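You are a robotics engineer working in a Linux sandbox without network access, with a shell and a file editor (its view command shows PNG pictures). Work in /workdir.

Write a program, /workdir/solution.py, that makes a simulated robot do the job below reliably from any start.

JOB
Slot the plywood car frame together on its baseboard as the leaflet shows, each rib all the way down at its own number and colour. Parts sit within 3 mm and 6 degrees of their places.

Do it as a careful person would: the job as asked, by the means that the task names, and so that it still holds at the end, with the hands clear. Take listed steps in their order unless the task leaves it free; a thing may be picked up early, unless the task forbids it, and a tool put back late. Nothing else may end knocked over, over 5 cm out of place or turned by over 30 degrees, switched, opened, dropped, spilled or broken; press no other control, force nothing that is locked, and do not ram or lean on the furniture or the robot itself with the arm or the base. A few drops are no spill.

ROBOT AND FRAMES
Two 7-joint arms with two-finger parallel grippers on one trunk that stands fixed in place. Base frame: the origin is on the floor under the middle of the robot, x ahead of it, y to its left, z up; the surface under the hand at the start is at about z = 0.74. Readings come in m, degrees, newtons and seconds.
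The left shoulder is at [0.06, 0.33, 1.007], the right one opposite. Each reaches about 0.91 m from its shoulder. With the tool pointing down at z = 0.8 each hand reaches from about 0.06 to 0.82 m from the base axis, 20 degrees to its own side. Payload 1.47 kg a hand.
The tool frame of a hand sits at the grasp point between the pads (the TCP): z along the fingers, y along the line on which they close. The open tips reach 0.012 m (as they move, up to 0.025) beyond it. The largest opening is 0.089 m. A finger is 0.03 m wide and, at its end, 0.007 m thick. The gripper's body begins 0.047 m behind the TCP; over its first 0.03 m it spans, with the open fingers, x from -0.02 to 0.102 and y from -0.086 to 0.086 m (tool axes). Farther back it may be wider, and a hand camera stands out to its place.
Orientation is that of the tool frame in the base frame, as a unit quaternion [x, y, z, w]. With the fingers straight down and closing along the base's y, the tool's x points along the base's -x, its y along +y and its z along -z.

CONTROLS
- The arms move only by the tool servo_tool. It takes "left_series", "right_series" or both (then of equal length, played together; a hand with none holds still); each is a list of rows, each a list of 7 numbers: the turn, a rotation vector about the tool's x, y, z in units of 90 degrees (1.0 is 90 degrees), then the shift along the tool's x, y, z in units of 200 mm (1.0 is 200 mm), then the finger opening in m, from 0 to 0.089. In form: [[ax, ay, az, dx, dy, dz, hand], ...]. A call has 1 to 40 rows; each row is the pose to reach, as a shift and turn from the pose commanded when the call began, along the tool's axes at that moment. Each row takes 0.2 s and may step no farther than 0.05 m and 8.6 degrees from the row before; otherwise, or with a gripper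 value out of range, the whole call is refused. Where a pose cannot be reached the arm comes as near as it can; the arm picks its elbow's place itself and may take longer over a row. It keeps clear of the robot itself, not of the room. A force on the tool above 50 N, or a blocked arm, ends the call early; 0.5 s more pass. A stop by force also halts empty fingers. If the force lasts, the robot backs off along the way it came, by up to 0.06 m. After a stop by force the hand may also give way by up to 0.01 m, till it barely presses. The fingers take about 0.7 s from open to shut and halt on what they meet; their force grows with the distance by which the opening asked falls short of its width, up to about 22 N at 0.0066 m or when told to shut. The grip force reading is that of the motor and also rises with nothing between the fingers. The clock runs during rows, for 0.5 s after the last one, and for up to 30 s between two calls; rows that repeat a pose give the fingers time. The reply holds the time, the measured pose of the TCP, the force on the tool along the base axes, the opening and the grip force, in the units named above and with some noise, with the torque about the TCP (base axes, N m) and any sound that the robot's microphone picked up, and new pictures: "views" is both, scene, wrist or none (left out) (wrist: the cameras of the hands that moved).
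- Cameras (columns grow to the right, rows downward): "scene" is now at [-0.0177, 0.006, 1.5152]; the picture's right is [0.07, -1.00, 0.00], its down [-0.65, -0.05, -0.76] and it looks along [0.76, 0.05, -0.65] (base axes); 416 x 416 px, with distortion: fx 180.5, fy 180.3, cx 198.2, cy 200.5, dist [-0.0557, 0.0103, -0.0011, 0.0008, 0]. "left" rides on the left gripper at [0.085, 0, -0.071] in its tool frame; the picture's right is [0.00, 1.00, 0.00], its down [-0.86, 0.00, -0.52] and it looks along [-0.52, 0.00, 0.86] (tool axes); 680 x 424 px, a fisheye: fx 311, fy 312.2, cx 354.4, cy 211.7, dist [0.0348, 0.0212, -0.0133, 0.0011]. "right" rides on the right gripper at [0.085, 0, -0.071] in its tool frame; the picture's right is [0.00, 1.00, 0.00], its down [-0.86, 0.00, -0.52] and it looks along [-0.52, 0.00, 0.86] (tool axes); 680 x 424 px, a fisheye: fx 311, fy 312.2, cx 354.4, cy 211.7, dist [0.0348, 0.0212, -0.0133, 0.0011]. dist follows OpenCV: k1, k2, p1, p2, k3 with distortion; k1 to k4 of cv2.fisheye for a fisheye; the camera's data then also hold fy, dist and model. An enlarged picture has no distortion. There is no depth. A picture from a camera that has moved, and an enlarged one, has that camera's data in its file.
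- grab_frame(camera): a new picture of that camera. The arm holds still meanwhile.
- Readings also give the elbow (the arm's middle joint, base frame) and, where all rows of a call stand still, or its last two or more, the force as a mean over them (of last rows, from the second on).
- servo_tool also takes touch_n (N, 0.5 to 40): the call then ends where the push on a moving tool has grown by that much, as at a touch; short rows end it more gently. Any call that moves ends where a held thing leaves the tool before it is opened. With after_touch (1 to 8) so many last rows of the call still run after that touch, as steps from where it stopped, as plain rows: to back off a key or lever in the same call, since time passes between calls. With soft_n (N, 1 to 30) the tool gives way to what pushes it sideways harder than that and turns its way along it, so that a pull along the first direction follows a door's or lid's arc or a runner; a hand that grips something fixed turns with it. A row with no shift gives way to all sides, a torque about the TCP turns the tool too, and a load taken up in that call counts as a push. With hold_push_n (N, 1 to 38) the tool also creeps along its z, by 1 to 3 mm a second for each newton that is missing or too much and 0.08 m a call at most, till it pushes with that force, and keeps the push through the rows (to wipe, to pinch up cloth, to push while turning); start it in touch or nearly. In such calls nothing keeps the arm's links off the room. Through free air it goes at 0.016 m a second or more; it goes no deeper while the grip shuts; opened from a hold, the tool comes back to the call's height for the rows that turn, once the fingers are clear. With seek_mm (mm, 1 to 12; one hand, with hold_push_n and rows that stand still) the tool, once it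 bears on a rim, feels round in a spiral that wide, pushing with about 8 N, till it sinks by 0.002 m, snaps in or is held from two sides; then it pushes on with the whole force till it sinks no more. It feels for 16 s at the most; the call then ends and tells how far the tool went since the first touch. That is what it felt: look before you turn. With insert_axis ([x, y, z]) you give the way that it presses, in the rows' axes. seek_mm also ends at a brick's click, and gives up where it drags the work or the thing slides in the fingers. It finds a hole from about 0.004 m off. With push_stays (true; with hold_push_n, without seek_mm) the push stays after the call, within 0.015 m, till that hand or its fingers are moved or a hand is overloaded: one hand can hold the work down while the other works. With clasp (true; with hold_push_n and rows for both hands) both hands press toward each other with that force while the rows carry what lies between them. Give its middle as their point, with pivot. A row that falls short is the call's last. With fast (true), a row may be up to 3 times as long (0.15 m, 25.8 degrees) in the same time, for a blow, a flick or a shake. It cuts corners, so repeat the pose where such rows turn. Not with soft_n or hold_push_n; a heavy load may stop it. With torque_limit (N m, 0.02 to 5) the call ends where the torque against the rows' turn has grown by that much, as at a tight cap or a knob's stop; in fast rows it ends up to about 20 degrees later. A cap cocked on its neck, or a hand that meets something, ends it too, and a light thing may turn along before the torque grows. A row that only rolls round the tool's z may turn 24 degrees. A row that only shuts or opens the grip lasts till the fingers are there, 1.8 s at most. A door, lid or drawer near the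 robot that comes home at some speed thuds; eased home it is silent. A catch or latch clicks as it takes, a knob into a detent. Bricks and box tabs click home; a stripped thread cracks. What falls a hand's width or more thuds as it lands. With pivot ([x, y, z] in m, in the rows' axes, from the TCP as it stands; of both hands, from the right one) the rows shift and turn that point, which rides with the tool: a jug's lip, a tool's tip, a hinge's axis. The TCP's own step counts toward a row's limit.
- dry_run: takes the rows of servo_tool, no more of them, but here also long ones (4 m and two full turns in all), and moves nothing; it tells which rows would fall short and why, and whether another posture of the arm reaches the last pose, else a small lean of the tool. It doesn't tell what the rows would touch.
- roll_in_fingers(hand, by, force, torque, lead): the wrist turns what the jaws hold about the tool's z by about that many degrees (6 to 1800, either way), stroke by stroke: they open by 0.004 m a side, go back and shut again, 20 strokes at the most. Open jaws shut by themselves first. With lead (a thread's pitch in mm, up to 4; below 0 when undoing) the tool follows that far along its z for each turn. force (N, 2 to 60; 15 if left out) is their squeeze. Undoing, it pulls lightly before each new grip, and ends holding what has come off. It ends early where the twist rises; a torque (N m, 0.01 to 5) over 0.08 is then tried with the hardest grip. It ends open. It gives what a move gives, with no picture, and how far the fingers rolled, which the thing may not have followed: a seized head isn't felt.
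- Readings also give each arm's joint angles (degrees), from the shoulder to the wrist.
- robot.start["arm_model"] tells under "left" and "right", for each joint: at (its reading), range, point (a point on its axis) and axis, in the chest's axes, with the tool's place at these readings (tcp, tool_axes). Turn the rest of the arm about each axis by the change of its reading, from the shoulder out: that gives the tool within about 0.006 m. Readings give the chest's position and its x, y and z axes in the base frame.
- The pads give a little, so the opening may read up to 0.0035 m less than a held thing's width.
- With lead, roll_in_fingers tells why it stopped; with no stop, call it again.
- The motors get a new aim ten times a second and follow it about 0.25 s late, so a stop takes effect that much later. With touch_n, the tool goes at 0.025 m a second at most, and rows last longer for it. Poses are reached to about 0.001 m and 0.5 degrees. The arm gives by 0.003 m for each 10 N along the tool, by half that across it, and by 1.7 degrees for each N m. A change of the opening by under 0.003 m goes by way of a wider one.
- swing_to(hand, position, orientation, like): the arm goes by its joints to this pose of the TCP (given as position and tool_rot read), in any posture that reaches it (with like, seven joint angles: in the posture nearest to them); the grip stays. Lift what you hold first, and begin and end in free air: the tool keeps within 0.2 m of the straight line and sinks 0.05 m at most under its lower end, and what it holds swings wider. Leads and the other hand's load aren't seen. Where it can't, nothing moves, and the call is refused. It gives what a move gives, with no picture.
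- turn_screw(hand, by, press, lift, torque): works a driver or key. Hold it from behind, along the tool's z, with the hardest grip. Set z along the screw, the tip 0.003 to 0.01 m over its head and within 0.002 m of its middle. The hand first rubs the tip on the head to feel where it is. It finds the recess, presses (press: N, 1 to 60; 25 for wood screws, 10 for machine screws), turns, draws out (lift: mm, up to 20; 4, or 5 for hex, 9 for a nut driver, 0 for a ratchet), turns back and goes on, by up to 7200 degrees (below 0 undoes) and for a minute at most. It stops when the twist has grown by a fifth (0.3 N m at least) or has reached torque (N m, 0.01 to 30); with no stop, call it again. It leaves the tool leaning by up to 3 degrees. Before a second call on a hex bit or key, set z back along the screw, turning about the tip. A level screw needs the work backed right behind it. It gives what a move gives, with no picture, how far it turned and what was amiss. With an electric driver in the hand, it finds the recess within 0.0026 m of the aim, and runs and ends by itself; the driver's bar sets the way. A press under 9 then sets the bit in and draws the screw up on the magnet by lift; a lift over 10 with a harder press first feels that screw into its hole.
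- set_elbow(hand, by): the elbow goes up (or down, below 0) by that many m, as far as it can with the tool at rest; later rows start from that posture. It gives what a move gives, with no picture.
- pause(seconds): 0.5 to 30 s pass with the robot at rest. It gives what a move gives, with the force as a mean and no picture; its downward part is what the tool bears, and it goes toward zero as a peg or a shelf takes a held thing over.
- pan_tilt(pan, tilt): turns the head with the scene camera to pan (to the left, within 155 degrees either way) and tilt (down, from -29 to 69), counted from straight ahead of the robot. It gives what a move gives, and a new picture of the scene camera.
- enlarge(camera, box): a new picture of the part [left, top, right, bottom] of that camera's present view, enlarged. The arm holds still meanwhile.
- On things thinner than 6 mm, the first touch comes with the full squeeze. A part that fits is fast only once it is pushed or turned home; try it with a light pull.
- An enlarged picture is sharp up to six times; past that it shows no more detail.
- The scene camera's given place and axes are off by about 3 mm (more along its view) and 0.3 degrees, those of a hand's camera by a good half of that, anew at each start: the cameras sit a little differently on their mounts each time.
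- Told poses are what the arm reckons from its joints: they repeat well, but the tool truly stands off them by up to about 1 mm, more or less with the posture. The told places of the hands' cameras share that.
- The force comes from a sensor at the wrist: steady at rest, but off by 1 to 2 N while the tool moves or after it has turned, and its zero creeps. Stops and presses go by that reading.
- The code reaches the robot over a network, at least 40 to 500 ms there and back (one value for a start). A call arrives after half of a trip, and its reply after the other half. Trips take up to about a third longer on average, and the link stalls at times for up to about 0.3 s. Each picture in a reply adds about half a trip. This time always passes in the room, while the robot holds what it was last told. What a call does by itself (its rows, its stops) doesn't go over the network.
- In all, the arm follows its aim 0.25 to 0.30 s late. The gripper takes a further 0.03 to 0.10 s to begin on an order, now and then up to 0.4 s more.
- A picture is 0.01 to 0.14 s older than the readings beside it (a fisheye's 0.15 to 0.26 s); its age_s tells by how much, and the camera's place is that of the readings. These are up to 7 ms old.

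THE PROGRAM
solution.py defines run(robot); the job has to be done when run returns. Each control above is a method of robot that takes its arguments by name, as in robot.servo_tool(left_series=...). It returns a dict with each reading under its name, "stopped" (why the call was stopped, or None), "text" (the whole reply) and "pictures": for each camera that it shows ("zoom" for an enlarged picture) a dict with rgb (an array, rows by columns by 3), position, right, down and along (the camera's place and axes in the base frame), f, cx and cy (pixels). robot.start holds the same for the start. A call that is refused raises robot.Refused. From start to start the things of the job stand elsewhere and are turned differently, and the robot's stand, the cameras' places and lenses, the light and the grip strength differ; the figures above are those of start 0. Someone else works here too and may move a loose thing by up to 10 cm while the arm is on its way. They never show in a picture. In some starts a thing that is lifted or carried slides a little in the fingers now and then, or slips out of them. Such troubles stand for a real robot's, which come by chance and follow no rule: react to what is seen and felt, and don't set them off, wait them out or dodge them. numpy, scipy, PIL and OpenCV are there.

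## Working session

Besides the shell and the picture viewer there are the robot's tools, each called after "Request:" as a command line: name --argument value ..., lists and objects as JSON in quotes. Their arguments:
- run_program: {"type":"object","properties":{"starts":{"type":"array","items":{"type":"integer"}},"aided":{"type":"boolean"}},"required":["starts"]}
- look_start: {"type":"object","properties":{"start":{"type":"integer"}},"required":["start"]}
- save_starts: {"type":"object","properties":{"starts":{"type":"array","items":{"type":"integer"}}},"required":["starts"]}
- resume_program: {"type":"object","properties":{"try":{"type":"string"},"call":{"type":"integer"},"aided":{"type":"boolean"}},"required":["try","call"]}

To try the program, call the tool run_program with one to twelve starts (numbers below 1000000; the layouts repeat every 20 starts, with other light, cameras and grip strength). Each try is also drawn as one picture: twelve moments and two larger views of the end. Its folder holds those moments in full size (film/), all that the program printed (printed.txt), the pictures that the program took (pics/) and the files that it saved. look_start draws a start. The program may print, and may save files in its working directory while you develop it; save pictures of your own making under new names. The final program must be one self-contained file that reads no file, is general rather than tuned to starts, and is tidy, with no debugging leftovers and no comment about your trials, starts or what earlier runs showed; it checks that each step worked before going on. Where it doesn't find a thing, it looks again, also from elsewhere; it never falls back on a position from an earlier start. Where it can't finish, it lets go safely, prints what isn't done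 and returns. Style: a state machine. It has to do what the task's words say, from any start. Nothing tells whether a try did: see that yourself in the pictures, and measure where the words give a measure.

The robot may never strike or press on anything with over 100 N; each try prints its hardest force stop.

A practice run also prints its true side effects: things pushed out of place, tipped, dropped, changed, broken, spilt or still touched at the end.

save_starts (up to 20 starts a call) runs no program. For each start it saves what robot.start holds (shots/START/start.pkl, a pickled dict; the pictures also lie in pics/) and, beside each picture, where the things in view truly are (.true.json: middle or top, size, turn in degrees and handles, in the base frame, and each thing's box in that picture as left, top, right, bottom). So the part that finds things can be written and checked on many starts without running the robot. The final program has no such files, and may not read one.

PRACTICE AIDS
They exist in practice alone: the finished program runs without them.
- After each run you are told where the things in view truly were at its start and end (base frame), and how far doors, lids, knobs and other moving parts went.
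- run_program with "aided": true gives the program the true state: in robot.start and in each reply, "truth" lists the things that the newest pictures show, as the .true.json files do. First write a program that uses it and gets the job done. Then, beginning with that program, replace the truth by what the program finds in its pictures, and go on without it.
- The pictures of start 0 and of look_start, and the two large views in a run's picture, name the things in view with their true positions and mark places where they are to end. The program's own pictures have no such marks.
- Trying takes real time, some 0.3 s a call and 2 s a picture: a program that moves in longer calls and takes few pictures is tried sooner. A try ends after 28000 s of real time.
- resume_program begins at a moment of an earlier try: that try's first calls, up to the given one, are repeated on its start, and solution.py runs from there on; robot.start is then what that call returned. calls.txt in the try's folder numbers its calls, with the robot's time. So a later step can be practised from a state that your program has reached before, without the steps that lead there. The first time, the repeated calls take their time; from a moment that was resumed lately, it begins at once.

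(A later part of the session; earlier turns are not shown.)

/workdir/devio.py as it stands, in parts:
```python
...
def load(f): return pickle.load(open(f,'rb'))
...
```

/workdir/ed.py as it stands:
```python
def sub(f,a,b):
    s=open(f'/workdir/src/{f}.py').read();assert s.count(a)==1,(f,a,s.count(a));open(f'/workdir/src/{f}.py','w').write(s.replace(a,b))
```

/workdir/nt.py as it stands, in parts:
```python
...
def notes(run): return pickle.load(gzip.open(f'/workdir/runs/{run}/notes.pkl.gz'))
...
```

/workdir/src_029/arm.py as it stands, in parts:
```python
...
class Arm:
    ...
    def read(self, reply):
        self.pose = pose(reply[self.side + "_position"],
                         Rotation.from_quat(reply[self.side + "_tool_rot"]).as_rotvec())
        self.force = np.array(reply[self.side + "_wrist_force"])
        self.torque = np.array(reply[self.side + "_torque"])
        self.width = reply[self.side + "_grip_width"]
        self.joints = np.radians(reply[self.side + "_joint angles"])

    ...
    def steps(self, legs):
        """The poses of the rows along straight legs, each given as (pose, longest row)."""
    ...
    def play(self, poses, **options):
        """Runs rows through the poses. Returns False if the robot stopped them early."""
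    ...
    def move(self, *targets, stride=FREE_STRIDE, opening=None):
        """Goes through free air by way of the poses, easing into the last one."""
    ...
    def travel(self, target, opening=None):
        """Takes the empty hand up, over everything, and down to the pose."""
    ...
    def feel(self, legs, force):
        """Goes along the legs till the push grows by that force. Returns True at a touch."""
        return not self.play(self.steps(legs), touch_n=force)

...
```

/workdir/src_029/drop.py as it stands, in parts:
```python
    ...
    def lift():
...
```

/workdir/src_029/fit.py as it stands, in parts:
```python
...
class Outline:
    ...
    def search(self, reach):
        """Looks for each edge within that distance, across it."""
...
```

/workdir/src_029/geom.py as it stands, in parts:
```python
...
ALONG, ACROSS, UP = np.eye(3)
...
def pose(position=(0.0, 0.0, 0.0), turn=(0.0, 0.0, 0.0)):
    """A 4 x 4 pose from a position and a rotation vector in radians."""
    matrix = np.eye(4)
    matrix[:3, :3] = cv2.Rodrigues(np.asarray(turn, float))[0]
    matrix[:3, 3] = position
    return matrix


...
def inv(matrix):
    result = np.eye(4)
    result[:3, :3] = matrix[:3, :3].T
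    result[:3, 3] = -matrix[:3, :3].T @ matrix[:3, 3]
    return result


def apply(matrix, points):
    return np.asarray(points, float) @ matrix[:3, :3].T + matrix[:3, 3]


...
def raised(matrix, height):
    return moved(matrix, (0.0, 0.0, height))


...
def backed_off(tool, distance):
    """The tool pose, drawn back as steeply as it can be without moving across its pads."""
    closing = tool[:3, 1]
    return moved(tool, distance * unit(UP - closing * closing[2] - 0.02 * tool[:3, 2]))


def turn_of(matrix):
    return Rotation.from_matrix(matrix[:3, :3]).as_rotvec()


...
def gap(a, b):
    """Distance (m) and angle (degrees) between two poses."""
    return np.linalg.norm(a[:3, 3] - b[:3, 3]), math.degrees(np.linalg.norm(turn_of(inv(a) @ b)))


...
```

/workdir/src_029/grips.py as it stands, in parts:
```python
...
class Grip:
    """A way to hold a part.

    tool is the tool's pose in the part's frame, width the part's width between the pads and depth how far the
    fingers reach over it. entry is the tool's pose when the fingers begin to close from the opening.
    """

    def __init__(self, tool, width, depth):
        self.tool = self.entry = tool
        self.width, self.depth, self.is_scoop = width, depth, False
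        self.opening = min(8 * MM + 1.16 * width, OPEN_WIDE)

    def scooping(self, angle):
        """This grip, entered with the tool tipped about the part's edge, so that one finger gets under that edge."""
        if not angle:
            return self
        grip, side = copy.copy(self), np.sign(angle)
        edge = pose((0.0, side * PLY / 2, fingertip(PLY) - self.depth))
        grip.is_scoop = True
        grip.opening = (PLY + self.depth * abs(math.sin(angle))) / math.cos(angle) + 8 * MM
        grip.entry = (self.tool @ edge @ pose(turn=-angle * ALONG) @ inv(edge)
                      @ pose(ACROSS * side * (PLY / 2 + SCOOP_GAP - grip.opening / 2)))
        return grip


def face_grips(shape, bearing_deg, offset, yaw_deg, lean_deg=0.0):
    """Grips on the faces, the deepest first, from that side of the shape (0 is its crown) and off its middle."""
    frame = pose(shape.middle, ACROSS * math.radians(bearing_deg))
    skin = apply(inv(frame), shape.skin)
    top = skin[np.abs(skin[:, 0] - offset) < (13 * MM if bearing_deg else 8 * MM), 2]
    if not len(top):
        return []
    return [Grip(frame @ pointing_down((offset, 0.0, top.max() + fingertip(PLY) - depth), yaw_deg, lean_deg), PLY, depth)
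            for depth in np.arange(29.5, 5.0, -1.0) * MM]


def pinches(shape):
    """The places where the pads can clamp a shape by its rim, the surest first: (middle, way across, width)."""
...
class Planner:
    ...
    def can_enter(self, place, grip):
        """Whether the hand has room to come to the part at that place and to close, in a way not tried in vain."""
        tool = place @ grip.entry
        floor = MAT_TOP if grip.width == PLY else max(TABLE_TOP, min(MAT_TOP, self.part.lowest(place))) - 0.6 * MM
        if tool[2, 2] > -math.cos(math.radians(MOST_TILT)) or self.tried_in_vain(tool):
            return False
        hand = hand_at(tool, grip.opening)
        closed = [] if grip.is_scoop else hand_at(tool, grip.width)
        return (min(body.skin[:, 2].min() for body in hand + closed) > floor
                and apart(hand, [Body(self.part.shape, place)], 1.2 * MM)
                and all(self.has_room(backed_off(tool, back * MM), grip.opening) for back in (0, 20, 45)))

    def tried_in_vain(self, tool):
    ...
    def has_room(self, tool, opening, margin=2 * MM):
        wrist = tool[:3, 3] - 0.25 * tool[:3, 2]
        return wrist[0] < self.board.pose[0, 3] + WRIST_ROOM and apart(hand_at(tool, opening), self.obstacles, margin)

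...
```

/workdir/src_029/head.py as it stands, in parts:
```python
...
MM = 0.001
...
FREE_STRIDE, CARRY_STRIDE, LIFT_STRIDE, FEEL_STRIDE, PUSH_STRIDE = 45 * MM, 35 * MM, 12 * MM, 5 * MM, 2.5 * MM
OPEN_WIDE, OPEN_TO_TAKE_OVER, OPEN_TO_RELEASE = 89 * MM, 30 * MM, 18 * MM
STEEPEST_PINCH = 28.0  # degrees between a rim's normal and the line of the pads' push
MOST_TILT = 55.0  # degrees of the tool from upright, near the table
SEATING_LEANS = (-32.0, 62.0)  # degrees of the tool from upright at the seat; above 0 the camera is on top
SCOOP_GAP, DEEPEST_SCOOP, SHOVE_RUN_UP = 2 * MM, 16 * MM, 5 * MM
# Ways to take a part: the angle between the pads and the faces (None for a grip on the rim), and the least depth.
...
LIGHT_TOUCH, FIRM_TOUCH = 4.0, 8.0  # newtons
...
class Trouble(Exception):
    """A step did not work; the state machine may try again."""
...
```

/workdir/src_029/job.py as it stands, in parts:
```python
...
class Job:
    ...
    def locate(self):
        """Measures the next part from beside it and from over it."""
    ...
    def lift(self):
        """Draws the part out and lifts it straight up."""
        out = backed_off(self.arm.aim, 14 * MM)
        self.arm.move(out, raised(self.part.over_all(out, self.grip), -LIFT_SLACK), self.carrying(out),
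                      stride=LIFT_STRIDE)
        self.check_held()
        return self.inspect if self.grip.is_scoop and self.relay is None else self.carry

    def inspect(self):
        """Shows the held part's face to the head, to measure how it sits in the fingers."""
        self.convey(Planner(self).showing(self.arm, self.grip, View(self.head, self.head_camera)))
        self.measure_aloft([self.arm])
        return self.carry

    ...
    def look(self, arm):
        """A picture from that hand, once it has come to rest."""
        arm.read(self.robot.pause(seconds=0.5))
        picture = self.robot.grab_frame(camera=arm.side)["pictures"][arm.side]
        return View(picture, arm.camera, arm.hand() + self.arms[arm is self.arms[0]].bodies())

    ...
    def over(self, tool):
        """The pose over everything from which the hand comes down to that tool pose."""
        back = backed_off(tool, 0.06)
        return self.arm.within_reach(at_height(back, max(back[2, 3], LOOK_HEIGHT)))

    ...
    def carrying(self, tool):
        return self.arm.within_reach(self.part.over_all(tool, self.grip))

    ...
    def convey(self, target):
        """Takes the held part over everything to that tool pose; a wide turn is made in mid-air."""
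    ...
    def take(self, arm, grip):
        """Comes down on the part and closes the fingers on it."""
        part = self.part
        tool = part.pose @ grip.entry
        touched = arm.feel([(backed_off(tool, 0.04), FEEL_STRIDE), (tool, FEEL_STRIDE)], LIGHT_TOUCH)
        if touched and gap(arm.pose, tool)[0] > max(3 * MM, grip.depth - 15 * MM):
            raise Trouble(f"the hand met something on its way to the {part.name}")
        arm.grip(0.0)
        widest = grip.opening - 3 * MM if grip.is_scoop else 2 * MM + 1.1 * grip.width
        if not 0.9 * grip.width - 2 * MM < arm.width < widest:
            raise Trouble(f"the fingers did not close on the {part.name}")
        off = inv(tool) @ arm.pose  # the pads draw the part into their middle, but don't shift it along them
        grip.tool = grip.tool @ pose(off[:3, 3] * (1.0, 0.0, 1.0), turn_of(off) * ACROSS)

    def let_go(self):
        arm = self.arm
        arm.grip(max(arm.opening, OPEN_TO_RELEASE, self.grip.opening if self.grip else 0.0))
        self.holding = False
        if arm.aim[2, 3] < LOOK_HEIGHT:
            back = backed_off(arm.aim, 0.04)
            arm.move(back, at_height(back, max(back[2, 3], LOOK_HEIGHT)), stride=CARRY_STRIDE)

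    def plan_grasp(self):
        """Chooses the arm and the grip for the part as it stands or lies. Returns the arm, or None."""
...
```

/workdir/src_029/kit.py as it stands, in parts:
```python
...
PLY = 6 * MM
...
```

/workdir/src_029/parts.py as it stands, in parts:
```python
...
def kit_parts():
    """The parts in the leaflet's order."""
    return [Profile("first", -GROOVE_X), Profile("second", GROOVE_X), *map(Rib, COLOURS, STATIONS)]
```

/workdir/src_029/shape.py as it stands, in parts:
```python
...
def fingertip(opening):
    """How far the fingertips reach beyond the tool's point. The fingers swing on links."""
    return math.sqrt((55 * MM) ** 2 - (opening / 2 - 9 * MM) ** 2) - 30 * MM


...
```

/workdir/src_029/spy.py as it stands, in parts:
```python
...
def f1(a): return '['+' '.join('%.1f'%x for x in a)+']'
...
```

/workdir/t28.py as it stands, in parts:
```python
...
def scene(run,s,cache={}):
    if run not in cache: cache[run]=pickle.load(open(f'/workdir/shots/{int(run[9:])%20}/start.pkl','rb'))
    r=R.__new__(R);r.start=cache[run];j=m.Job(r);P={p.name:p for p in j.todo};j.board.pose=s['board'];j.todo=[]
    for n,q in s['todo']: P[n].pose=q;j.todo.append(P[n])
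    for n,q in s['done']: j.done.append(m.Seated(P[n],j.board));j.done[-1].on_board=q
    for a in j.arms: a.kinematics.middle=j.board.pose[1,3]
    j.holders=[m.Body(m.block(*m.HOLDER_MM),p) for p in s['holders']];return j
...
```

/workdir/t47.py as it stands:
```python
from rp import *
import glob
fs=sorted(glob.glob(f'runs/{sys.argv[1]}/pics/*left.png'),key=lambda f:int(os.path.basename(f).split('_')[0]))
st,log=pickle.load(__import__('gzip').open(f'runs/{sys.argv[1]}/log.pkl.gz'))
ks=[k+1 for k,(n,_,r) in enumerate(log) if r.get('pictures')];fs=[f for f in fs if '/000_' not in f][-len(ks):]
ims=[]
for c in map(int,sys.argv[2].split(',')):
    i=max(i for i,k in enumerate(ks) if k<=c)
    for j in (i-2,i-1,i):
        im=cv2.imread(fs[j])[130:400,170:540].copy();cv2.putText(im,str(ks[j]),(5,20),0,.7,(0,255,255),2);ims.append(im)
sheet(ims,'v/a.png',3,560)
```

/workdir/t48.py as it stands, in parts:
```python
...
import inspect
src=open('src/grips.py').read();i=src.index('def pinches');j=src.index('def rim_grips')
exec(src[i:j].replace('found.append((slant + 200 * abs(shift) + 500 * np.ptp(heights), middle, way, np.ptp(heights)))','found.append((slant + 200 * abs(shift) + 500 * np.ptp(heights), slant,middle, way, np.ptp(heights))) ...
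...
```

```bash
cd /workdir && cat > e6.py <<'E'
from ed import sub
sub('head','STEEPEST_PINCH = 28.0','STEEPEST_PINCH = 16.0')
sub('head','SCOOP_GAP, DEEPEST_SCOOP, SHOVE_RUN_UP = 2 * MM, 16 * MM, 5 * MM','SCOOP_GAP, DEEPEST_SCOOP, MOST_LEVER, SHOVE_RUN_UP = 2 * MM, 16 * MM, 60 * MM, 5 * MM')
s=open('src/grips.py').read();i=s.index('    tool is the tool');j=s.index('def face_grips')
s=s[:i]+'''    tool is the tool's pose in the part's frame, width the part's width between the pads and depth how far the
    fingers reach over it. entry is the tool's pose when the open fingers have come down. In a scoop it is tipped
    by that angle, so that one finger gets under the edge of a part that lies or leans.
    """

    def __init__(self, tool, width, depth):
        self.tool = self.entry = tool
        self.width, self.depth, self.scoop = width, depth, 0.0
        self.opening = min(8 * MM + 1.16 * width, OPEN_WIDE)

    def scooping(self, angle):
        grip = copy.copy(self)
        grip.scoop = angle
        grip.opening = (PLY + self.depth * abs(math.sin(angle))) / math.cos(angle) + 8 * MM
        grip.entry = grip.under_edge(0.0, 0.0)
        return grip

    def levering(self, shape):
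        """The tool's poses after a scoop's entry, which tip the part up about its far edge, onto the lower pad."""
        if not self.scoop:
            return []
        length = apply(inv(self.tool), shape.skin)[:, 2].max() - fingertip(PLY) + self.depth
        most = min(1.0, MOST_LEVER / (length * abs(math.sin(self.scoop))))
        return [self.under_edge(length, most * share * self.scoop) for share in (0.25, 0.5, 0.75, 1.0)]

    def under_edge(self, length, angle):
        """The tool's pose in a scoop, once a part of that length is tipped up by that angle."""
        side = np.sign(self.scoop)
        edge = pose((0.0, side * PLY / 2, fingertip(PLY) - self.depth))
        return (self.tool @ edge @ pose(UP * length, -angle * ALONG) @ pose(-UP * length, (angle - self.scoop) * ALONG)
                @ inv(edge) @ pose(ACROSS * side * (PLY / 2 + SCOOP_GAP - self.opening / 2)))


'''+s[j:]
open('src/grips.py','w').write(s)
sub('grips','closed = [] if grip.is_scoop else','closed = [] if grip.scoop else')
sub('grips','''                and all(self.has_room(backed_off(tool, back * MM), grip.opening) for back in (0, 20, 45)))''','''                and all(self.has_room(backed_off(tool, back * MM), grip.opening) for back in (0, 20, 45))
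                and all(self.has_room(place @ tool, grip.opening) for tool in grip.levering(self.part.shape)))''')
sub('job','self.grip.is_scoop and','self.grip.scoop and')
sub('job','''        arm.grip(0.0)
        widest = grip.opening - 3 * MM if grip.is_scoop else 2 * MM + 1.1 * grip.width
        if not 0.9 * grip.width - 2 * MM < arm.width < widest:
            raise Trouble(f"the fingers did not close on the {part.name}")
        off = inv(tool) @ arm.pose  # the pads draw the part into their middle, but don't shift it along them
        grip.tool = grip.tool @ pose(off[:3, 3] * (1.0, 0.0, 1.0), turn_of(off) * ACROSS)
''','''        if grip.scoop:
            arm.feel([(part.pose @ step, FEEL_STRIDE) for step in grip.levering(part.shape)], LIGHT_TOUCH)
        arm.grip(0.0)
        widest = grip.opening - 3 * MM if grip.scoop else 2 * MM + 1.1 * grip.width
        if not 0.9 * grip.width - 2 * MM < arm.width < widest:
            raise Trouble(f"the fingers did not close on the {part.name}")
        if not grip.scoop:
            off = inv(tool) @ arm.pose  # the pads draw the part into their middle, but don't shift it along them
            grip.tool = grip.tool @ pose(off[:3, 3] * (1.0, 0.0, 1.0), turn_of(off) * ACROSS)
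''')
E
python e6.py && cat > src/exp.py <<'E'
def EXPERIMENT(job,spy):
    def go():
        part=job.part
        for adv in (0,0,10,10,0,10):
            job.failed=[];job.tries=0;job.search();st=job.locate()
            for _ in range(3):
                if st.__name__=='grasp': break
                st=st()
                if st.__name__=='search': st();st=job.locate()
            if st.__name__!='grasp': print('RESULT no grasp');return
            job.plan_grasp();arm,G=job.arm,job.grip;P=part.pose;tool=P@G.entry;G0=G.tool.copy();arm.travel(job.over(tool),G.opening)
            t=arm.feel([(backed_off(tool,.04),FEEL_STRIDE),(tool,FEEL_STRIDE)],4);sh=gap(arm.pose,tool)[0];job.look(arm)
            way=[P@s for s in G.levering(part.shape)];way.append(way[-1]@pose(UP*adv*MM))
            t2=arm.feel([(w,FEEL_STRIDE) for w in way],4);job.look(arm);arm.grip(0);job.look(arm);w=arm.width;d=None
            if w>.003:
                job.holding=True;job.lift()
                try: job.inspect();d=inv(G0)@G.tool;d=f1(d[:3,3]*1e3)+f1(np.degrees(turn_of(d)))
                except Trouble as e: d=str(e)
                job.convey(job.carrying(way[-1]));arm.feel([(way[-1],FEEL_STRIDE)],4)
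            arm.grip(G.opening);arm.feel([(w_,FEEL_STRIDE) for w_ in way[::-1]+[tool]],4);job.holding=False
            arm.move(arm.aim@pose(-UP*.02),stride=FEEL_STRIDE);job.let_go();part.pose=P
            print('RESULT adv',adv,'scoop',round(math.degrees(G.scoop)),'depth',round(G.depth*1e3),'at',f1(G0[:3,3]*1e3),'tilt',round(math.degrees(math.acos(P[2,2]))),t,round(sh*1e3,1),t2,'w',w,d,'call',spy.n)
    job.survey=go;go.__name__='survey'
E
python mk.py res exp
```

```text
2050 lines
```

Request:
resume_program --try "029_start93" --call 218 --aided true

```text
start 93: the program ran to its end; ended at 686 s after 106 calls; force stops 0; side effects: none; picture: runs/031_start93/film.png
truly, at the start (base frame, m): side profile middle [0.703, 0.345, 0.803], turned -90.0 degrees; side profile middle [0.703, -0.035, 0.803], turned -90.0 degrees; red taped rib middle [0.585, 0.445, 0.775], turned 0.0 degrees; orange taped rib middle [0.585, -0.18, 0.78], turned 0.0 degrees; yellow taped rib middle [0.585, -0.09, 0.784], turned 0.0 degrees; green taped rib middle [0.585, 0.535, 0.796], turned 0.0 degrees; teal taped rib middle [0.585, -0.135, 0.8], turned 0.0 degrees; blue taped rib middle [0.585, 0.4, 0.797], turned 0.0 degrees; purple taped rib middle [0.585, -0.225, 0.789], turned 0.0 degrees; black taped rib middle [0.585, 0.49, 0.784], turned 0.0 degrees; grooved baseboard middle [0.55, 0.155, 0.762], turned -90.0 degrees
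truly, at the end (base frame, m): side profile middle [0.516, 0.155, 0.815], turned -90.0 degrees; side profile middle [0.584, 0.156, 0.815], turned -90.0 degrees; red taped rib middle [0.55, 0.015, 0.795], turned 0.0 degrees; orange taped rib middle [0.55, 0.056, 0.8], turned 0.0 degrees; yellow taped rib middle [0.551, 0.096, 0.804], turned 0.0 degrees; green taped rib middle [0.508, 0.605, 0.749], turned -3.0 degrees; teal taped rib middle [0.585, -0.135, 0.8], turned 0.0 degrees; blue taped rib middle [0.585, 0.4, 0.797], turned 0.0 degrees; purple taped rib middle [0.585, -0.225, 0.789], turned 0.0 degrees; black taped rib middle [0.585, 0.49, 0.784], turned 0.0 degrees; grooved baseboard middle [0.55, 0.155, 0.762], turned -90.0 degrees; frame board middle [0.585, 0.155, 0.752], turned -90.0 degrees
RESULT adv 0 scoop 40 depth 8 at [68.0 0.0 -13.4] tilt 106 False 0.8 False w 0.0 None call 36
RESULT adv 0 scoop 50 depth 7 at [63.2 0.0 -17.6] tilt 105 False 0.7 False w 0.0 None call 71
0-14 393s search>locate green l sh[0.09, 0.8, 0.8, 0.8, 0.44, 0.43] part[0.6 -0.2 -0.2 0.1 -0.8]
14-21 433s locate>grasp green l sh[] part[0.8 -0.2 -0.0 0.2 -0.9]
RESULT adv 0 scoop 40 depth 8 at [68.0 0.0 -13.4] tilt 106 False 0.8 False w 0.0 None call 36
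36-49 488s search>locate green l sh[0.06, 0.86, 0.85, 0.85, 0.37, 0.43] part[0.4 -0.3 -0.1 -0.3 -1.1]
49-56 528s locate>grasp green l sh[] part[0.5 -0.2 -0.2 -0.2 -0.8]
RESULT adv 0 scoop 50 depth 7 at [63.2 0.0 -17.6] tilt 105 False 0.7 False w 0.0 None call 71
71-84 582s search>locate green l sh[0.06, 0.83, 0.82, 0.84, 0.52, 0.32] part[-0.1 -0.4 -0.4 -0.4 -0.7]
84-84 582s locate>shove green l sh[] part[-0.1 -0.4 -0.4 -0.4 -0.7]
84-89 632s shove>search green l sh[]
89-104 651s search>locate green l sh[0.29, 0.28, 0.19, 0.09, 0.05, 0.06] part[-0.1 -0.5 -0.2 0.1 -0.4]
104-104 651s locate>shove green l sh[] part[-0.1 -0.5 -0.2 0.1 -0.4]
104-104 651s shove>EXC green l sh[]
Not finished, because no hand can get at the green rib. Not in place: green rib, teal rib, blue rib, purple rib, black rib.
104-106 686s give_up>None green l sh[]
```

```bash
cd /workdir && sed -i 's/\[130:400,170:540\]/[100:400,170:540]/' t47.py && python t47.py 031_start93 36,71
```

```text
(no output)
```

View /workdir/v/a.png

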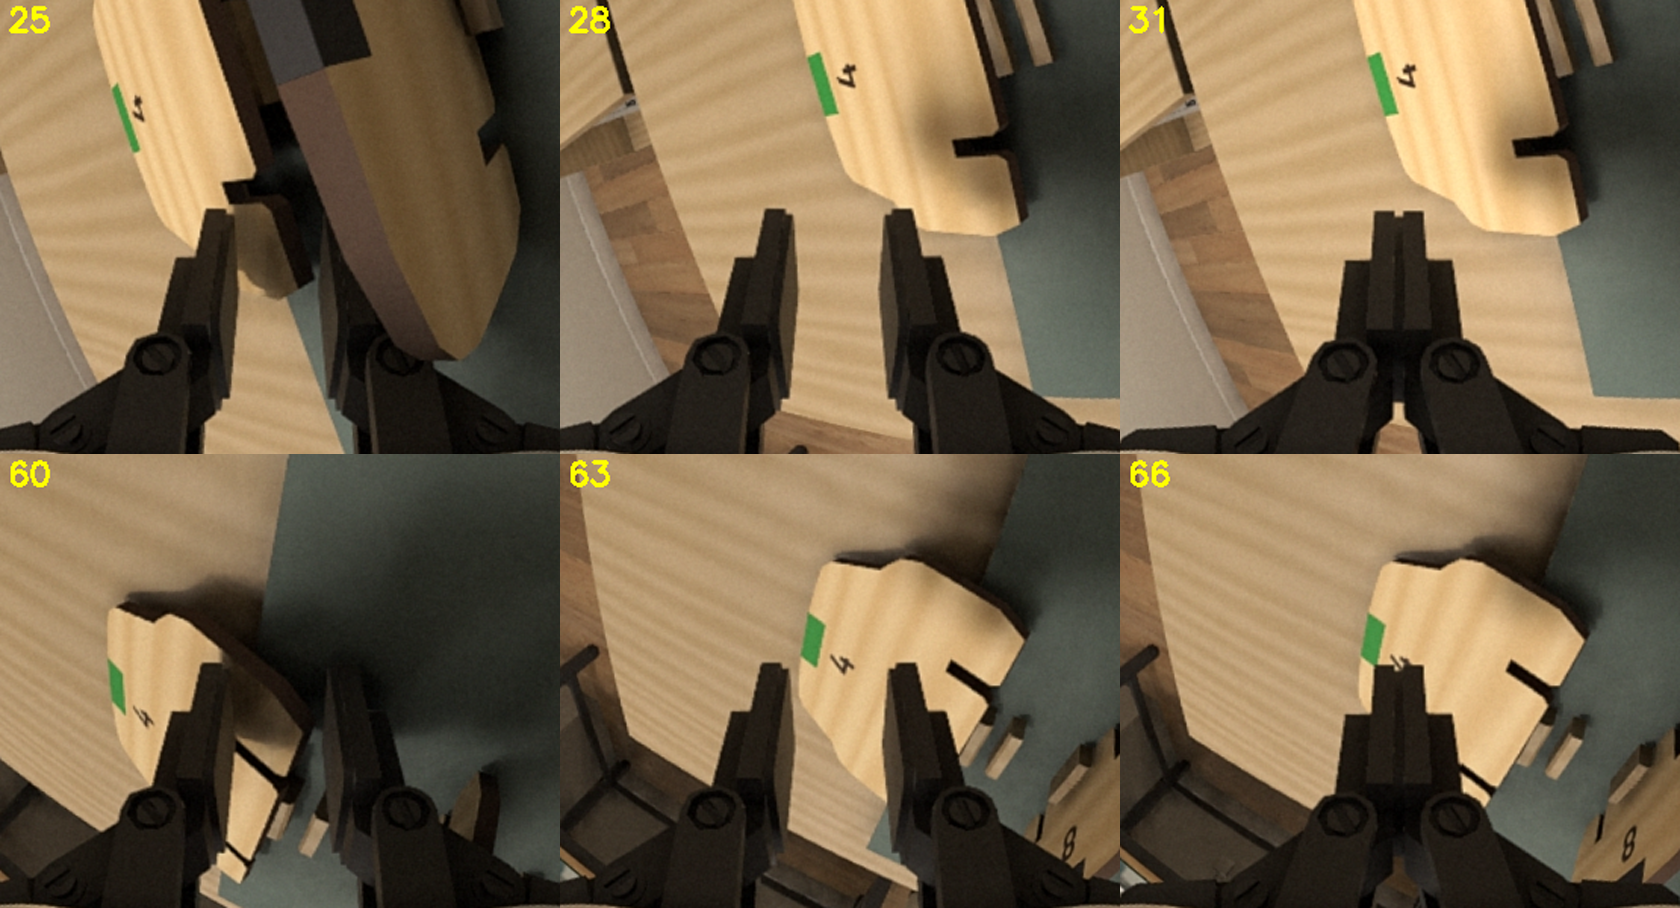

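```bash
cd /workdir && cat > t49.py <<'E'
from nt import *
import glob
for d in sorted(glob.glob('runs/01[89]_*')+glob.glob('runs/02[0689]_*')):
    run=d[5:]
    try: N=notes(run)
    except Exception: continue
    seen=set()
    for i,n in enumerate(N):
        if n['state']=='search' and n['next']=='locate' and n['part'] not in seen:
            P=n['todo'][n['part']];tilt=np.degrees(np.arccos(P[2,2]))
            if tilt>62:
                seen.add(n['part']);p=[q for q in m.kit_parts() if q.name==n['part']][0];c=m.apply(P,p.shape.middle)-n['board'][:3,3]
                later=[x for x in N[i:] if x['part']==n['part']];ok=any(n['part'] in x['done'] for x in N)
                print(run[:3],run[9:],n['n0'],n['part'][:6].ljust(6),'tilt',round(tilt),(c*1e3).round().astype(int),'crown',P[:2,2].round(1),''.join({'grasp':'g','shove':'s','hand_over':'h'}.get(x['state'],'') for x in later),'OK' if ok else 'FAIL')
E
python t49.py | sort -k4,4; cat src/drop.py; python - <<'E'
import json,glob
for f in glob.glob('/workdir/shots/0/pics/*scene.true.json'):
    for e in json.load(open(f))['things']:
        if 'board' in e['name']: print(e)
E
```

```text
020 10 442 black  tilt 100 [  8 265  -2] crown [-0.2 -1. ]  FAIL
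020 3 380 black  tilt 91 [ 26 244  -5] crown [-0.1 -1. ]  FAIL
026 12 3452 black  tilt 80 [  9 254   0] crown [ 0. -1.] ghggggggggggggggggggggg FAIL
026 18 649 black  tilt 90 [ 37 365  -4] crown [0.1 1. ] gh OK
028 41 660 black  tilt 91 [ 28 259  -5] crown [-0. -1.] gh OK
028 65 548 black  tilt 63 [ 13 202  -2] crown [-0.  -0.9] sssssg OK
028 68 557 black  tilt 91 [ 39 261  -4] crown [-0. -1.] gh OK
026 12 2793 blue r tilt 64 [  1 184   8] crown [-0.1 -0.9] g FAIL
026 24 734 blue r tilt 62 [ 40 295   3] crown [0.  0.9] ghgggg FAIL
028 41 530 blue r tilt 71 [ 29 207   9] crown [-0.  -0.9] gh OK
028 64 647 blue r tilt 84 [ 54 228  -1] crown [ 0.6 -0.8] gggh OK
028 67 500 blue r tilt 90 [  6 186   3] crown [-0.8 -0.6] ggh OK
028 49 49 first  tilt 62 [ 97 184  10] crown [-0.9  0. ] g OK
026 18 243 green  tilt 98 [ 32 291   1] crown [-0. -1.] ggh OK
026 24 497 green  tilt 64 [ 32 284   3] crown [-0.  -0.9] gh FAIL
028 43 315 green  tilt 84 [ 31 289   1] crown [-0. -1.] g OK
028 49 454 green  tilt 63 [ 30 282   2] crown [-0.  -0.9] sssssssssssssg OK
028 64 542 green  tilt 92 [165 236 -10] crown [-0.8 -0.6] gs FAIL
028 70 268 green  tilt 63 [ 29 285   3] crown [ 0.  -0.9] g OK
029 93 218 green  tilt 106 [ 36 428 -16] crown [-0.  1.] ggggggggggg FAIL
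026 24 253 orange tilt 88 [ 157 -151  -12] crown [-0.9  0.4] s FAIL
028 42 238 orange tilt 65 [  83 -351    0] crown [ 0.1 -0.9] s FAIL
020 3 351 purple tilt 74 [  42 -288   -1] crown [0. 1.]  FAIL
020 6 514 purple tilt 64 [  19 -243    1] crown [0.1 0.9]  FAIL
026 18 615 purple tilt 102 [  40 -428  -21] crown [ 0. -1.] gs FAIL
026 24 1115 purple tilt 89 [  56 -321   -5] crown [-0.2  1. ] gggggh FAIL
028 46 460 purple tilt 109 [  34 -427  -18] crown [-0.  -0.9] gghhhhgh OK
028 49 898 purple tilt 91 [  27 -236   -5] crown [-0.  1.] gggggg FAIL
028 64 774 purple tilt 106 [  37 -229   -6] crown [-0.1  1. ] gh OK
028 71 539 purple tilt 90 [  34 -331   -5] crown [-0.  1.] gggh OK
020 10 107 red ri tilt 80 [ 28 274  -3] crown [-0. -1.]  FAIL
026 13 162 red ri tilt 88 [ 48 284  -5] crown [-0.2  1. ] gh OK
026 17 106 red ri tilt 123 [ 23 204  -6] crown [0.  0.8] sgh FAIL
028 43 133 red ri tilt 89 [ 37 308  -5] crown [0. 1.] ggh OK
028 64 109 red ri tilt 64 [ 24 212  -7] crown [ 0.  -0.9] ssssssgh OK
026 12 78 second tilt 105 [ 205 -191  -17] crown [ 1. -0.] gggghhhhgs FAIL
028 67 108 second tilt 104 [ 206 -153  -16] crown [ 1. -0.] g FAIL
020 5 359 teal r tilt 90 [  -1 -207    3] crown [-0.4  0.9]  FAIL
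020 6 433 teal r tilt 64 [  20 -206   12] crown [-0.   0.9]  FAIL
026 12 2236 teal r tilt 90 [   3 -280   -4] crown [0. 1.] ghggggggggggggggggggggg FAIL
026 13 399 teal r tilt 83 [  30 -230   -2] crown [-0.  1.] gggh OK
026 18 390 teal r tilt 64 [  21 -206   12] crown [-0.   0.9] gh OK
026 24 648 teal r tilt 88 [  51 -330   -5] crown [-0. -1.] g FAIL
028 71 318 teal r tilt 64 [  23 -206   12] crown [-0.1  0.9] ghhhhg OK
020 5 303 yellow tilt 101 [  21 -220    2] crown [ 0. -1.]  FAIL
026 24 345 yellow tilt 80 [  32 -208  -10] crown [ 0.1 -1. ] gggggs FAIL
028 42 434 yellow tilt 62 [  16 -200   -3] crown [-0.   0.9] sg OK
028 43 286 yellow tilt 83 [-149 -131  -25] crown [0.6 0.8] s FAIL
028 64 376 yellow tilt 65 [  57 -204   -3] crown [0.  0.9] ssg OK
028 67 304 yellow tilt 90 [  27 -177    3] crown [-0.4  0.9] gh OK
DROP_PROFILES=0.35;DROP_RIBS=1.0;DIRECT_ONLY=False
def HOOK(job,spy):
    rng=np.random.default_rng(int(spy.start['pictures']['left']['rgb'].sum()))
    chosen={p.name for p in job.todo if rng.random()<(DROP_RIBS if isinstance(p,Rib) else DROP_PROFILES)};res=[];job.left=[]
    lift0=job.lift
    def lift():
        p,arm=job.part,job.arm
        if p.name not in chosen or job.relay or job.tries>1: return lift0()
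        chosen.discard(p.name);out=backed_off(arm.aim,.014);top=job.carrying(out)
        if rng.random()<.5:
            poses=arm.steps([(out,LIFT_STRIDE),(top,LIFT_STRIDE)]);k=int(rng.integers(5,len(poses)));poses=(poses+[poses[-1]]*3)[:k+3]
        else:
            arm.move(out,top,stride=LIFT_STRIDE);seat=job.board.pose@p.seat@job.grip.tool
            poses=arm.steps([(job.carrying(seat),CARRY_STRIDE)]);k=int(rng.integers(0,4));poses=(poses+[poses[-1]]*3)[:k+3]
        back=inv(arm.aim)
        rows=[[*(turn_of(back@q)/(math.pi/2)).tolist(),*((back@q)[:3,3]/.2).tolist(),0.0 if i<k else .012] for i,q in enumerate(poses)]
        r=spy.servo_tool(**{arm.side+'_series':rows});arm.read(r);arm.aim=arm.pose.copy();arm.opening=0.0;spy.pause(seconds=1)
        res.append(p.name[:3]);raise Trouble('DROPPED')
    lift.__name__='lift';job.lift=lift
    if DIRECT_ONLY: Planner.relayed=lambda *a:None;job.look_everywhere=lambda:(_ for _ in()).throw(Stuck('not found'))
    B=Job.bodies.fget;Job.bodies=property(lambda s:B(s)+[q for q in s.left if q.pose is not None])
    O=Job.profile_offset;Job.profile_offset=lambda s,*a:O(s,*a) if s.profiles else np.zeros(3)
    def run():
        state=job.survey
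        while state is not None:
            try: state=state()
            except (Trouble,spy.Refused) as t: print(f'Trouble: {t}.');state=job.recover
            except Stuck as t:
                print(f'SKIP {job.part.name}: {t}');res.append('X'+job.part.name[:3]+':'+str(t)[-22:][:9].strip())
                try:
                    if job.holding: job.put_back()
                except (Trouble,spy.Refused): job.holding=False
                job.left.append(job.todo.pop(0));job.tries=job.misses=0;job.failed=[];job.shoved=np.zeros(3);state=job.locate if job.todo else job.finish
        print('RESULT',*res)
    job.run=run
{'name': 'grooved baseboard', 'centre': [0.6, 0.105, 0.762], 'size': [0.38, 0.176, 0.02], 'yaw': -90.0, 'tilt': 0, 'foot_top_z': [0.752, 0.772], 'box': [149, 218, 225, 248]}
{'name': 'frame board', 'centre': [0.635, 0.105, 0.752], 'size': [0.82, 0.3, 0.024], 'yaw': -90.0, 'tilt': 0, 'foot_top_z': [0.74, 0.764], 'box': [107, 206, 271, 256]}
```

```bash
cd /workdir && cat > t50.py <<'E'
from nt import *
import glob,re
rows=[]
for d in sorted(glob.glob('runs/02[689]_*')):
    run=d[5:]
    try: N=notes(run);st,log=pickle.load(gzip.open(d+'/log.pkl.gz'))
    except Exception: continue
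    L={int(l.split('-')[0]):l for l in open(d+'/dev.txt') if ' grasp>' in l}
    for i,n in enumerate(N):
        if n['state']!='grasp' or n['n0'] not in L or n['n']==n['n0']: continue
        g=re.search(r'w=([\d.]+)/(\d+) at=(-?\d+),(-?\d+) d=(\d+) sc=(\d+)',L[n['n0']])
        if not g or g[2]!='6' or int(g[6])<25: continue
        a=n['arm'];p=[q for q in m.kit_parts() if q.name==n['part']][0];P=n['todo'][n['part']]
        fe=[k for k in range(n['n0'],n['n']) if 'touch_n' in log[k][1]]
        if not fe: continue
        r=log[fe[-1]][2];T=m.pose(r[a+'_position'],m.Rotation.from_quat(r[a+'_tool_rot']).as_rotvec());G=n['grip']
        sk=m.apply(m.inv(G),p.shape.skin);tip=m.fingertip(.006);u=sk[(abs(sk[:,0])<.015)&(sk[:,2]<tip)]
        com=m.apply(m.inv(G),p.shape.middle)
        res='OK' if n['next']=='lift' and N[i+1]['next']!='EXC' else 'lost' if n['next']=='lift' else 'met' if fe[-1]==n['n']-1 else 'miss'
        rows.append((int(g[6]),f"{run[1:3]}/{run[9:]:>2} {n['part'][:3]} sc{g[6]} d{g[5]:>2} slope{np.degrees(np.arccos(abs(T[2,1]))):3.0f} x[{u[:,0].min()*1e3:3.0f},{u[:,0].max()*1e3:3.0f}] com{com[0]*1e3:4.0f},{com[2]*1e3:4.0f} touch{int(bool(r['stopped']))} w{g[1]:>4} {res}"))
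print('\n'.join(r for _,r in sorted(rows,key=lambda r:(round(r[0]/10),r[1].split()[-1]))))
E
python t50.py
```

```text
Traceback (most recent call last):
  File "/workdir/t50.py", line 14, in <module>
    fe=[k for k in range(n['n0'],n['n']) if 'touch_n' in log[k][1]]
                                                         ~~~^^^
IndexError: list index out of range
```

```bash
cd /workdir && sed -i "s/if n\['state'\]!='grasp' or/if n['n']>len(log) or i+1>=len(N) or n['state']!='grasp' or/" t50.py && python t50.py
```

```text
26/12 tea sc30 d10 slope 40 x[-12, 15] com -15,  71 touch0 w10.8 OK
26/18 gre sc30 d16 slope 37 x[-13, -1] com -45,  79 touch0 w14.0 OK
28/41 yel sc30 d14 slope 58 x[-12, 14] com  29,  72 touch0 w12.4 OK
28/41 blu sc30 d16 slope 46 x[-13,  3] com -56,  62 touch0 w10.4 OK
28/43 red sc30 d16 slope 42 x[-14, 11] com  -1,  66 touch0 w14.1 OK
28/43 gre sc30 d16 slope 36 x[-13,  6] com -54,  50 touch0 w12.3 OK
28/64 blu sc30 d12 slope 37 x[-14, 14] com -15,  72 touch0 w11.5 OK
28/64 pur sc30 d12 slope 46 x[-15, 14] com  -0,  52 touch0 w11.2 OK
28/65 bla sc30 d16 slope 54 x[-12, 14] com -14,  45 touch0 w11.2 OK
28/70 gre sc30 d14 slope 52 x[-10, 15] com  44,  62 touch0 w12.0 OK
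28/71 tea sc30 d16 slope 57 x[-15,  6] com -32,  65 touch0 w13.3 OK
28/71 tea sc30 d16 slope 51 x[ -6, 13] com  54,  58 touch0 w12.9 OK
26/12 sec sc30 d10 slope 39 x[  6, 12] com -29, 184 touch1 w10.4 lost
28/46 pur sc30 d10 slope 49 x[-14, 13] com -30,  65 touch0 w 0.0 miss
28/71 pur sc30 d16 slope 39 x[-14, 13] com  15,  71 touch0 w 0.0 miss
26/13 red sc40 d 8 slope 40 x[-13, -6] com  -1,  69 touch0 w11.5 OK
26/13 tea sc40 d12 slope 43 x[-13, 13] com  13,  73 touch0 w15.1 OK
26/18 gre sc40 d16 slope 48 x[ -8, 13] com  46,  72 touch0 w16.0 OK
26/18 bla sc40 d10 slope 40 x[-12, 11] com  46,  42 touch1 w10.8 OK
28/41 bla sc40 d10 slope 40 x[  6, 12] com  15,  60 touch1 w11.2 OK
28/42 yel sc40 d 8 slope 65 x[-11,  0] com -56,  58 touch0 w11.5 OK
28/67 yel sc40 d16 slope 40 x[-12, 12] com -15,  76 touch0 w17.6 OK
28/67 blu sc40 d16 slope 40 x[-13, 13] com -15,  69 touch0 w 9.2 OK
28/68 bla sc40 d 8 slope 40 x[-11, 12] com  31,  51 touch1 w10.8 OK
28/71 pur sc40 d 8 slope 47 x[-14, 13] com  -3,  85 touch0 w 9.5 OK
26/13 tea sc40 d10 slope 43 x[-12, 14] com  15,  78 touch0 w 8.4 lost
28/41 yel sc40 d 8 slope 61 x[-10, 13] com  28,  81 touch0 w12.0 lost
28/49 pur sc40 d10 slope 40 x[-13, 14] com -32,  54 touch0 w10.4 lost
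28/67 sec sc40 d12 slope 56 x[-13, 11] com   1,  65 touch0 w14.8 lost
26/13 tea sc40 d 8 slope 43 x[-12, 14] com  30,  73 touch0 w 0.0 miss
28/43 red sc40 d 8 slope 39 x[-11, 15] com  15,  71 touch1 w 0.0 miss
28/49 pur sc40 d 8 slope 40 x[ -9, 13] com  30,  78 touch0 w 0.0 miss
28/49 pur sc40 d16 slope 45 x[-11, 12] com -45,  55 touch0 w 0.0 miss
28/49 pur sc40 d16 slope 48 x[-14, 13] com  15,  71 touch0 w 0.0 miss
28/49 pur sc40 d 8 slope 40 x[ -7, 11] com  45,  62 touch1 w 0.0 miss
28/64 blu sc40 d10 slope 36 x[-13, 12] com  30,  71 touch1 w 0.0 miss
28/64 blu sc40 d16 slope 44 x[-13, 12] com  30,  66 touch0 w 0.0 miss
28/67 blu sc40 d16 slope 40 x[-12, 14] com   0,  67 touch0 w 0.0 miss
28/71 pur sc40 d 8 slope 40 x[ -7, 11] com  45,  62 touch0 w 0.0 miss
29/93 gre sc40 d 8 slope 54 x[ -9, 13] com  30,  84 touch1 w 0.0 miss
28/64 red sc50 d12 slope 71 x[-15, -8] com -47,  52 touch0 w12.8 OK
28/42 ora sc50 d 8 slope 57 x[-12, 15] com   0,  78 touch0 w 0.0 miss
28/73 gre sc50 d 8 slope 69 x[ -7, 12] com  15,  75 touch0 w 0.0 miss
```

```bash
cd /workdir && cp src_029/grips.py src/grips.py && cp src_029/job.py src/job.py && cp src_029/head.py src/head.py && cat > e6.py <<'E'
from ed import sub
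sub('head','STEEPEST_PINCH = 28.0','STEEPEST_PINCH = 16.0')
sub('head','SCOOP_GAP, DEEPEST_SCOOP, SHOVE_RUN_UP = 2 * MM, 16 * MM, 5 * MM','SCOOP_GAP, DEEPEST_SCOOP, SCOOP_RISE, SHOVE_RUN_UP = 2 * MM, 16 * MM, 50 * MM, 5 * MM')
sub('arm','''    def play(self, poses, **options):
        """Runs rows through the poses. Returns False if the robot stopped them early."""
''','''    def play(self, poses, shutting=False, **options):
        """Runs rows through the poses, with the fingers shutting on the way or not. Returns False if stopped early."""
        openings = np.linspace(self.opening, 0.0 if shutting else self.opening, len(poses)).tolist()
''')
sub('arm','''            rows = [[*(turn_of(back @ p) / (math.pi / 2)).tolist(), *((back @ p)[:3, 3] / 0.2).tolist(),
                     self.opening] for p in batch]
''','''            rows = [[*(turn_of(back @ p) / (math.pi / 2)).tolist(), *((back @ p)[:3, 3] / 0.2).tolist(), opening]
                    for p, opening in zip(batch, openings[first:])]
''')
E
python e6.py && cat > src/exp.py <<'E'
VARIANTS=(2,2,4,0,None,2)
def EXPERIMENT(job,spy):
    def go():
        part=job.part
        for adv in VARIANTS:
            job.failed=[];job.tries=0;job.search();st=job.locate()
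            if st.__name__!='grasp': print('RESULT no grasp');return
            job.plan_grasp();arm,G=job.arm,job.grip;P=part.pose;tool=P@G.entry;G0=G.tool.copy();arm.travel(job.over(tool),G.opening)
            t=arm.feel([(backed_off(tool,.04),FEEL_STRIDE),(tool,FEEL_STRIDE)],4);sh=gap(arm.pose,tool)[0];job.look(arm);at=arm.aim
            arm.grip(0 if adv is None else G.opening-.008-adv*MM);w0=(round(G.opening*1e3-8,1),arm.width,spy.last[arm.side+'_grasp_force']);job.look(arm)
            t2=arm.play(arm.steps([(raised(arm.aim,SCOOP_RISE),FEEL_STRIDE)]),True,touch_n=8);arm.grip(0);job.look(arm);w=arm.width;d=None
            if w>.003:
                job.holding=True;job.lift()
                try: job.inspect();d=inv(G0)@G.tool;d=f1(d[:3,3]*1e3)+f1(np.degrees(turn_of(d)))
                except Trouble as e: d=str(e)
                job.convey(job.carrying(at));arm.feel([(raised(at,.05),FEEL_STRIDE)],4);arm.grip(.005);arm.feel([(raised(at,.025),FEEL_STRIDE)],2)
            job.let_go();part.pose=P
            print('RESULT sq',adv,'scoop',round(gap(G0,G.entry)[1]),'depth',round(G.depth*1e3),'at',f1(G0[:3,3]*1e3),'tilt',round(math.degrees(math.acos(P[2,2]))),t,round(sh*1e3,1),w0,t2,'w',w,d,'call',spy.n)
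    job.survey=go;go.__name__='survey'
E
python mk.py res exp
```

```text
2032 lines
```

Request:
resume_program --try "029_start93" --call 218 --aided true

```text
start 93: the program ran to its end; ended at 565 s after 80 calls; force stops 0; side effects: none; picture: runs/032_start93/film.png
truly, at the start (base frame, m): side profile middle [0.703, 0.345, 0.803], turned -90.0 degrees; side profile middle [0.703, -0.035, 0.803], turned -90.0 degrees; red taped rib middle [0.585, 0.445, 0.775], turned 0.0 degrees; orange taped rib middle [0.585, -0.18, 0.78], turned 0.0 degrees; yellow taped rib middle [0.585, -0.09, 0.784], turned 0.0 degrees; green taped rib middle [0.585, 0.535, 0.796], turned 0.0 degrees; teal taped rib middle [0.585, -0.135, 0.8], turned 0.0 degrees; blue taped rib middle [0.585, 0.4, 0.797], turned 0.0 degrees; purple taped rib middle [0.585, -0.225, 0.789], turned 0.0 degrees; black taped rib middle [0.585, 0.49, 0.784], turned 0.0 degrees; grooved baseboard middle [0.55, 0.155, 0.762], turned -90.0 degrees
truly, at the end (base frame, m): side profile middle [0.516, 0.155, 0.815], turned -90.0 degrees; side profile middle [0.584, 0.156, 0.815], turned -90.0 degrees; red taped rib middle [0.55, 0.015, 0.795], turned 0.0 degrees; orange taped rib middle [0.55, 0.056, 0.8], turned 0.0 degrees; yellow taped rib middle [0.551, 0.096, 0.804], turned 0.0 degrees; green taped rib middle [0.593, 0.592, 0.751], turned -6.0 degrees; teal taped rib middle [0.585, -0.135, 0.8], turned 0.0 degrees; blue taped rib middle [0.585, 0.4, 0.797], turned 0.0 degrees; purple taped rib middle [0.585, -0.225, 0.789], turned 0.0 degrees; black taped rib middle [0.585, 0.49, 0.784], turned 0.0 degrees; grooved baseboard middle [0.55, 0.155, 0.762], turned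 -90.0 degrees; frame board middle [0.585, 0.155, 0.752], turned -90.0 degrees
RESULT sq 2 scoop 40 depth 8 at [-68.5 0.0 -14.2] tilt 106 False 0.4 (np.float64(14.1), 0.012, 0.0) True w 0.0 None call 33
RESULT sq 2 scoop 40 depth 8 at [-63.8 0.0 -19.3] tilt 105 False 0.3 (np.float64(14.1), 0.0116, 0.0) True w 0.0 None call 65
RESULT no grasp
0-14 395s search>locate green l sh[0.09, 0.81, 0.8, 0.81, 0.39, 0.4] part[0.8 -0.1 -0.3 0.1 -0.9]
14-21 431s locate>grasp green l sh[] part[0.9 -0.1 -0.2 0.2 -0.9]
RESULT sq 2 scoop 40 depth 8 at [-68.5 0.0 -14.2] tilt 106 False 0.4 (np.float64(14.1), 0.012, 0.0) True w 0.0 None call 33
33-46 476s search>locate green l sh[0.06, 0.83, 0.83, 0.83, 0.5, 0.49] part[0.8 -0.8 0.0 0.3 -0.8]
46-53 516s locate>grasp green l sh[] part[1.0 -0.8 0.2 0.3 -0.8]
RESULT sq 2 scoop 40 depth 8 at [-63.8 0.0 -19.3] tilt 105 False 0.3 (np.float64(14.1), 0.0116, 0.0) True w 0.0 None call 65
65-80 565s search>locate green l sh[0.08, 0.83, 0.83, 0.83, 0.51, 0.31] part[0.2 -0.5 -0.7 -0.4 -0.5]
80-80 565s locate>shove green l sh[] part[0.2 -0.5 -0.7 -0.4 -0.5]
```

```bash
cd /workdir && python t47.py 032_start93 33,65
```

```text
(no output)
```

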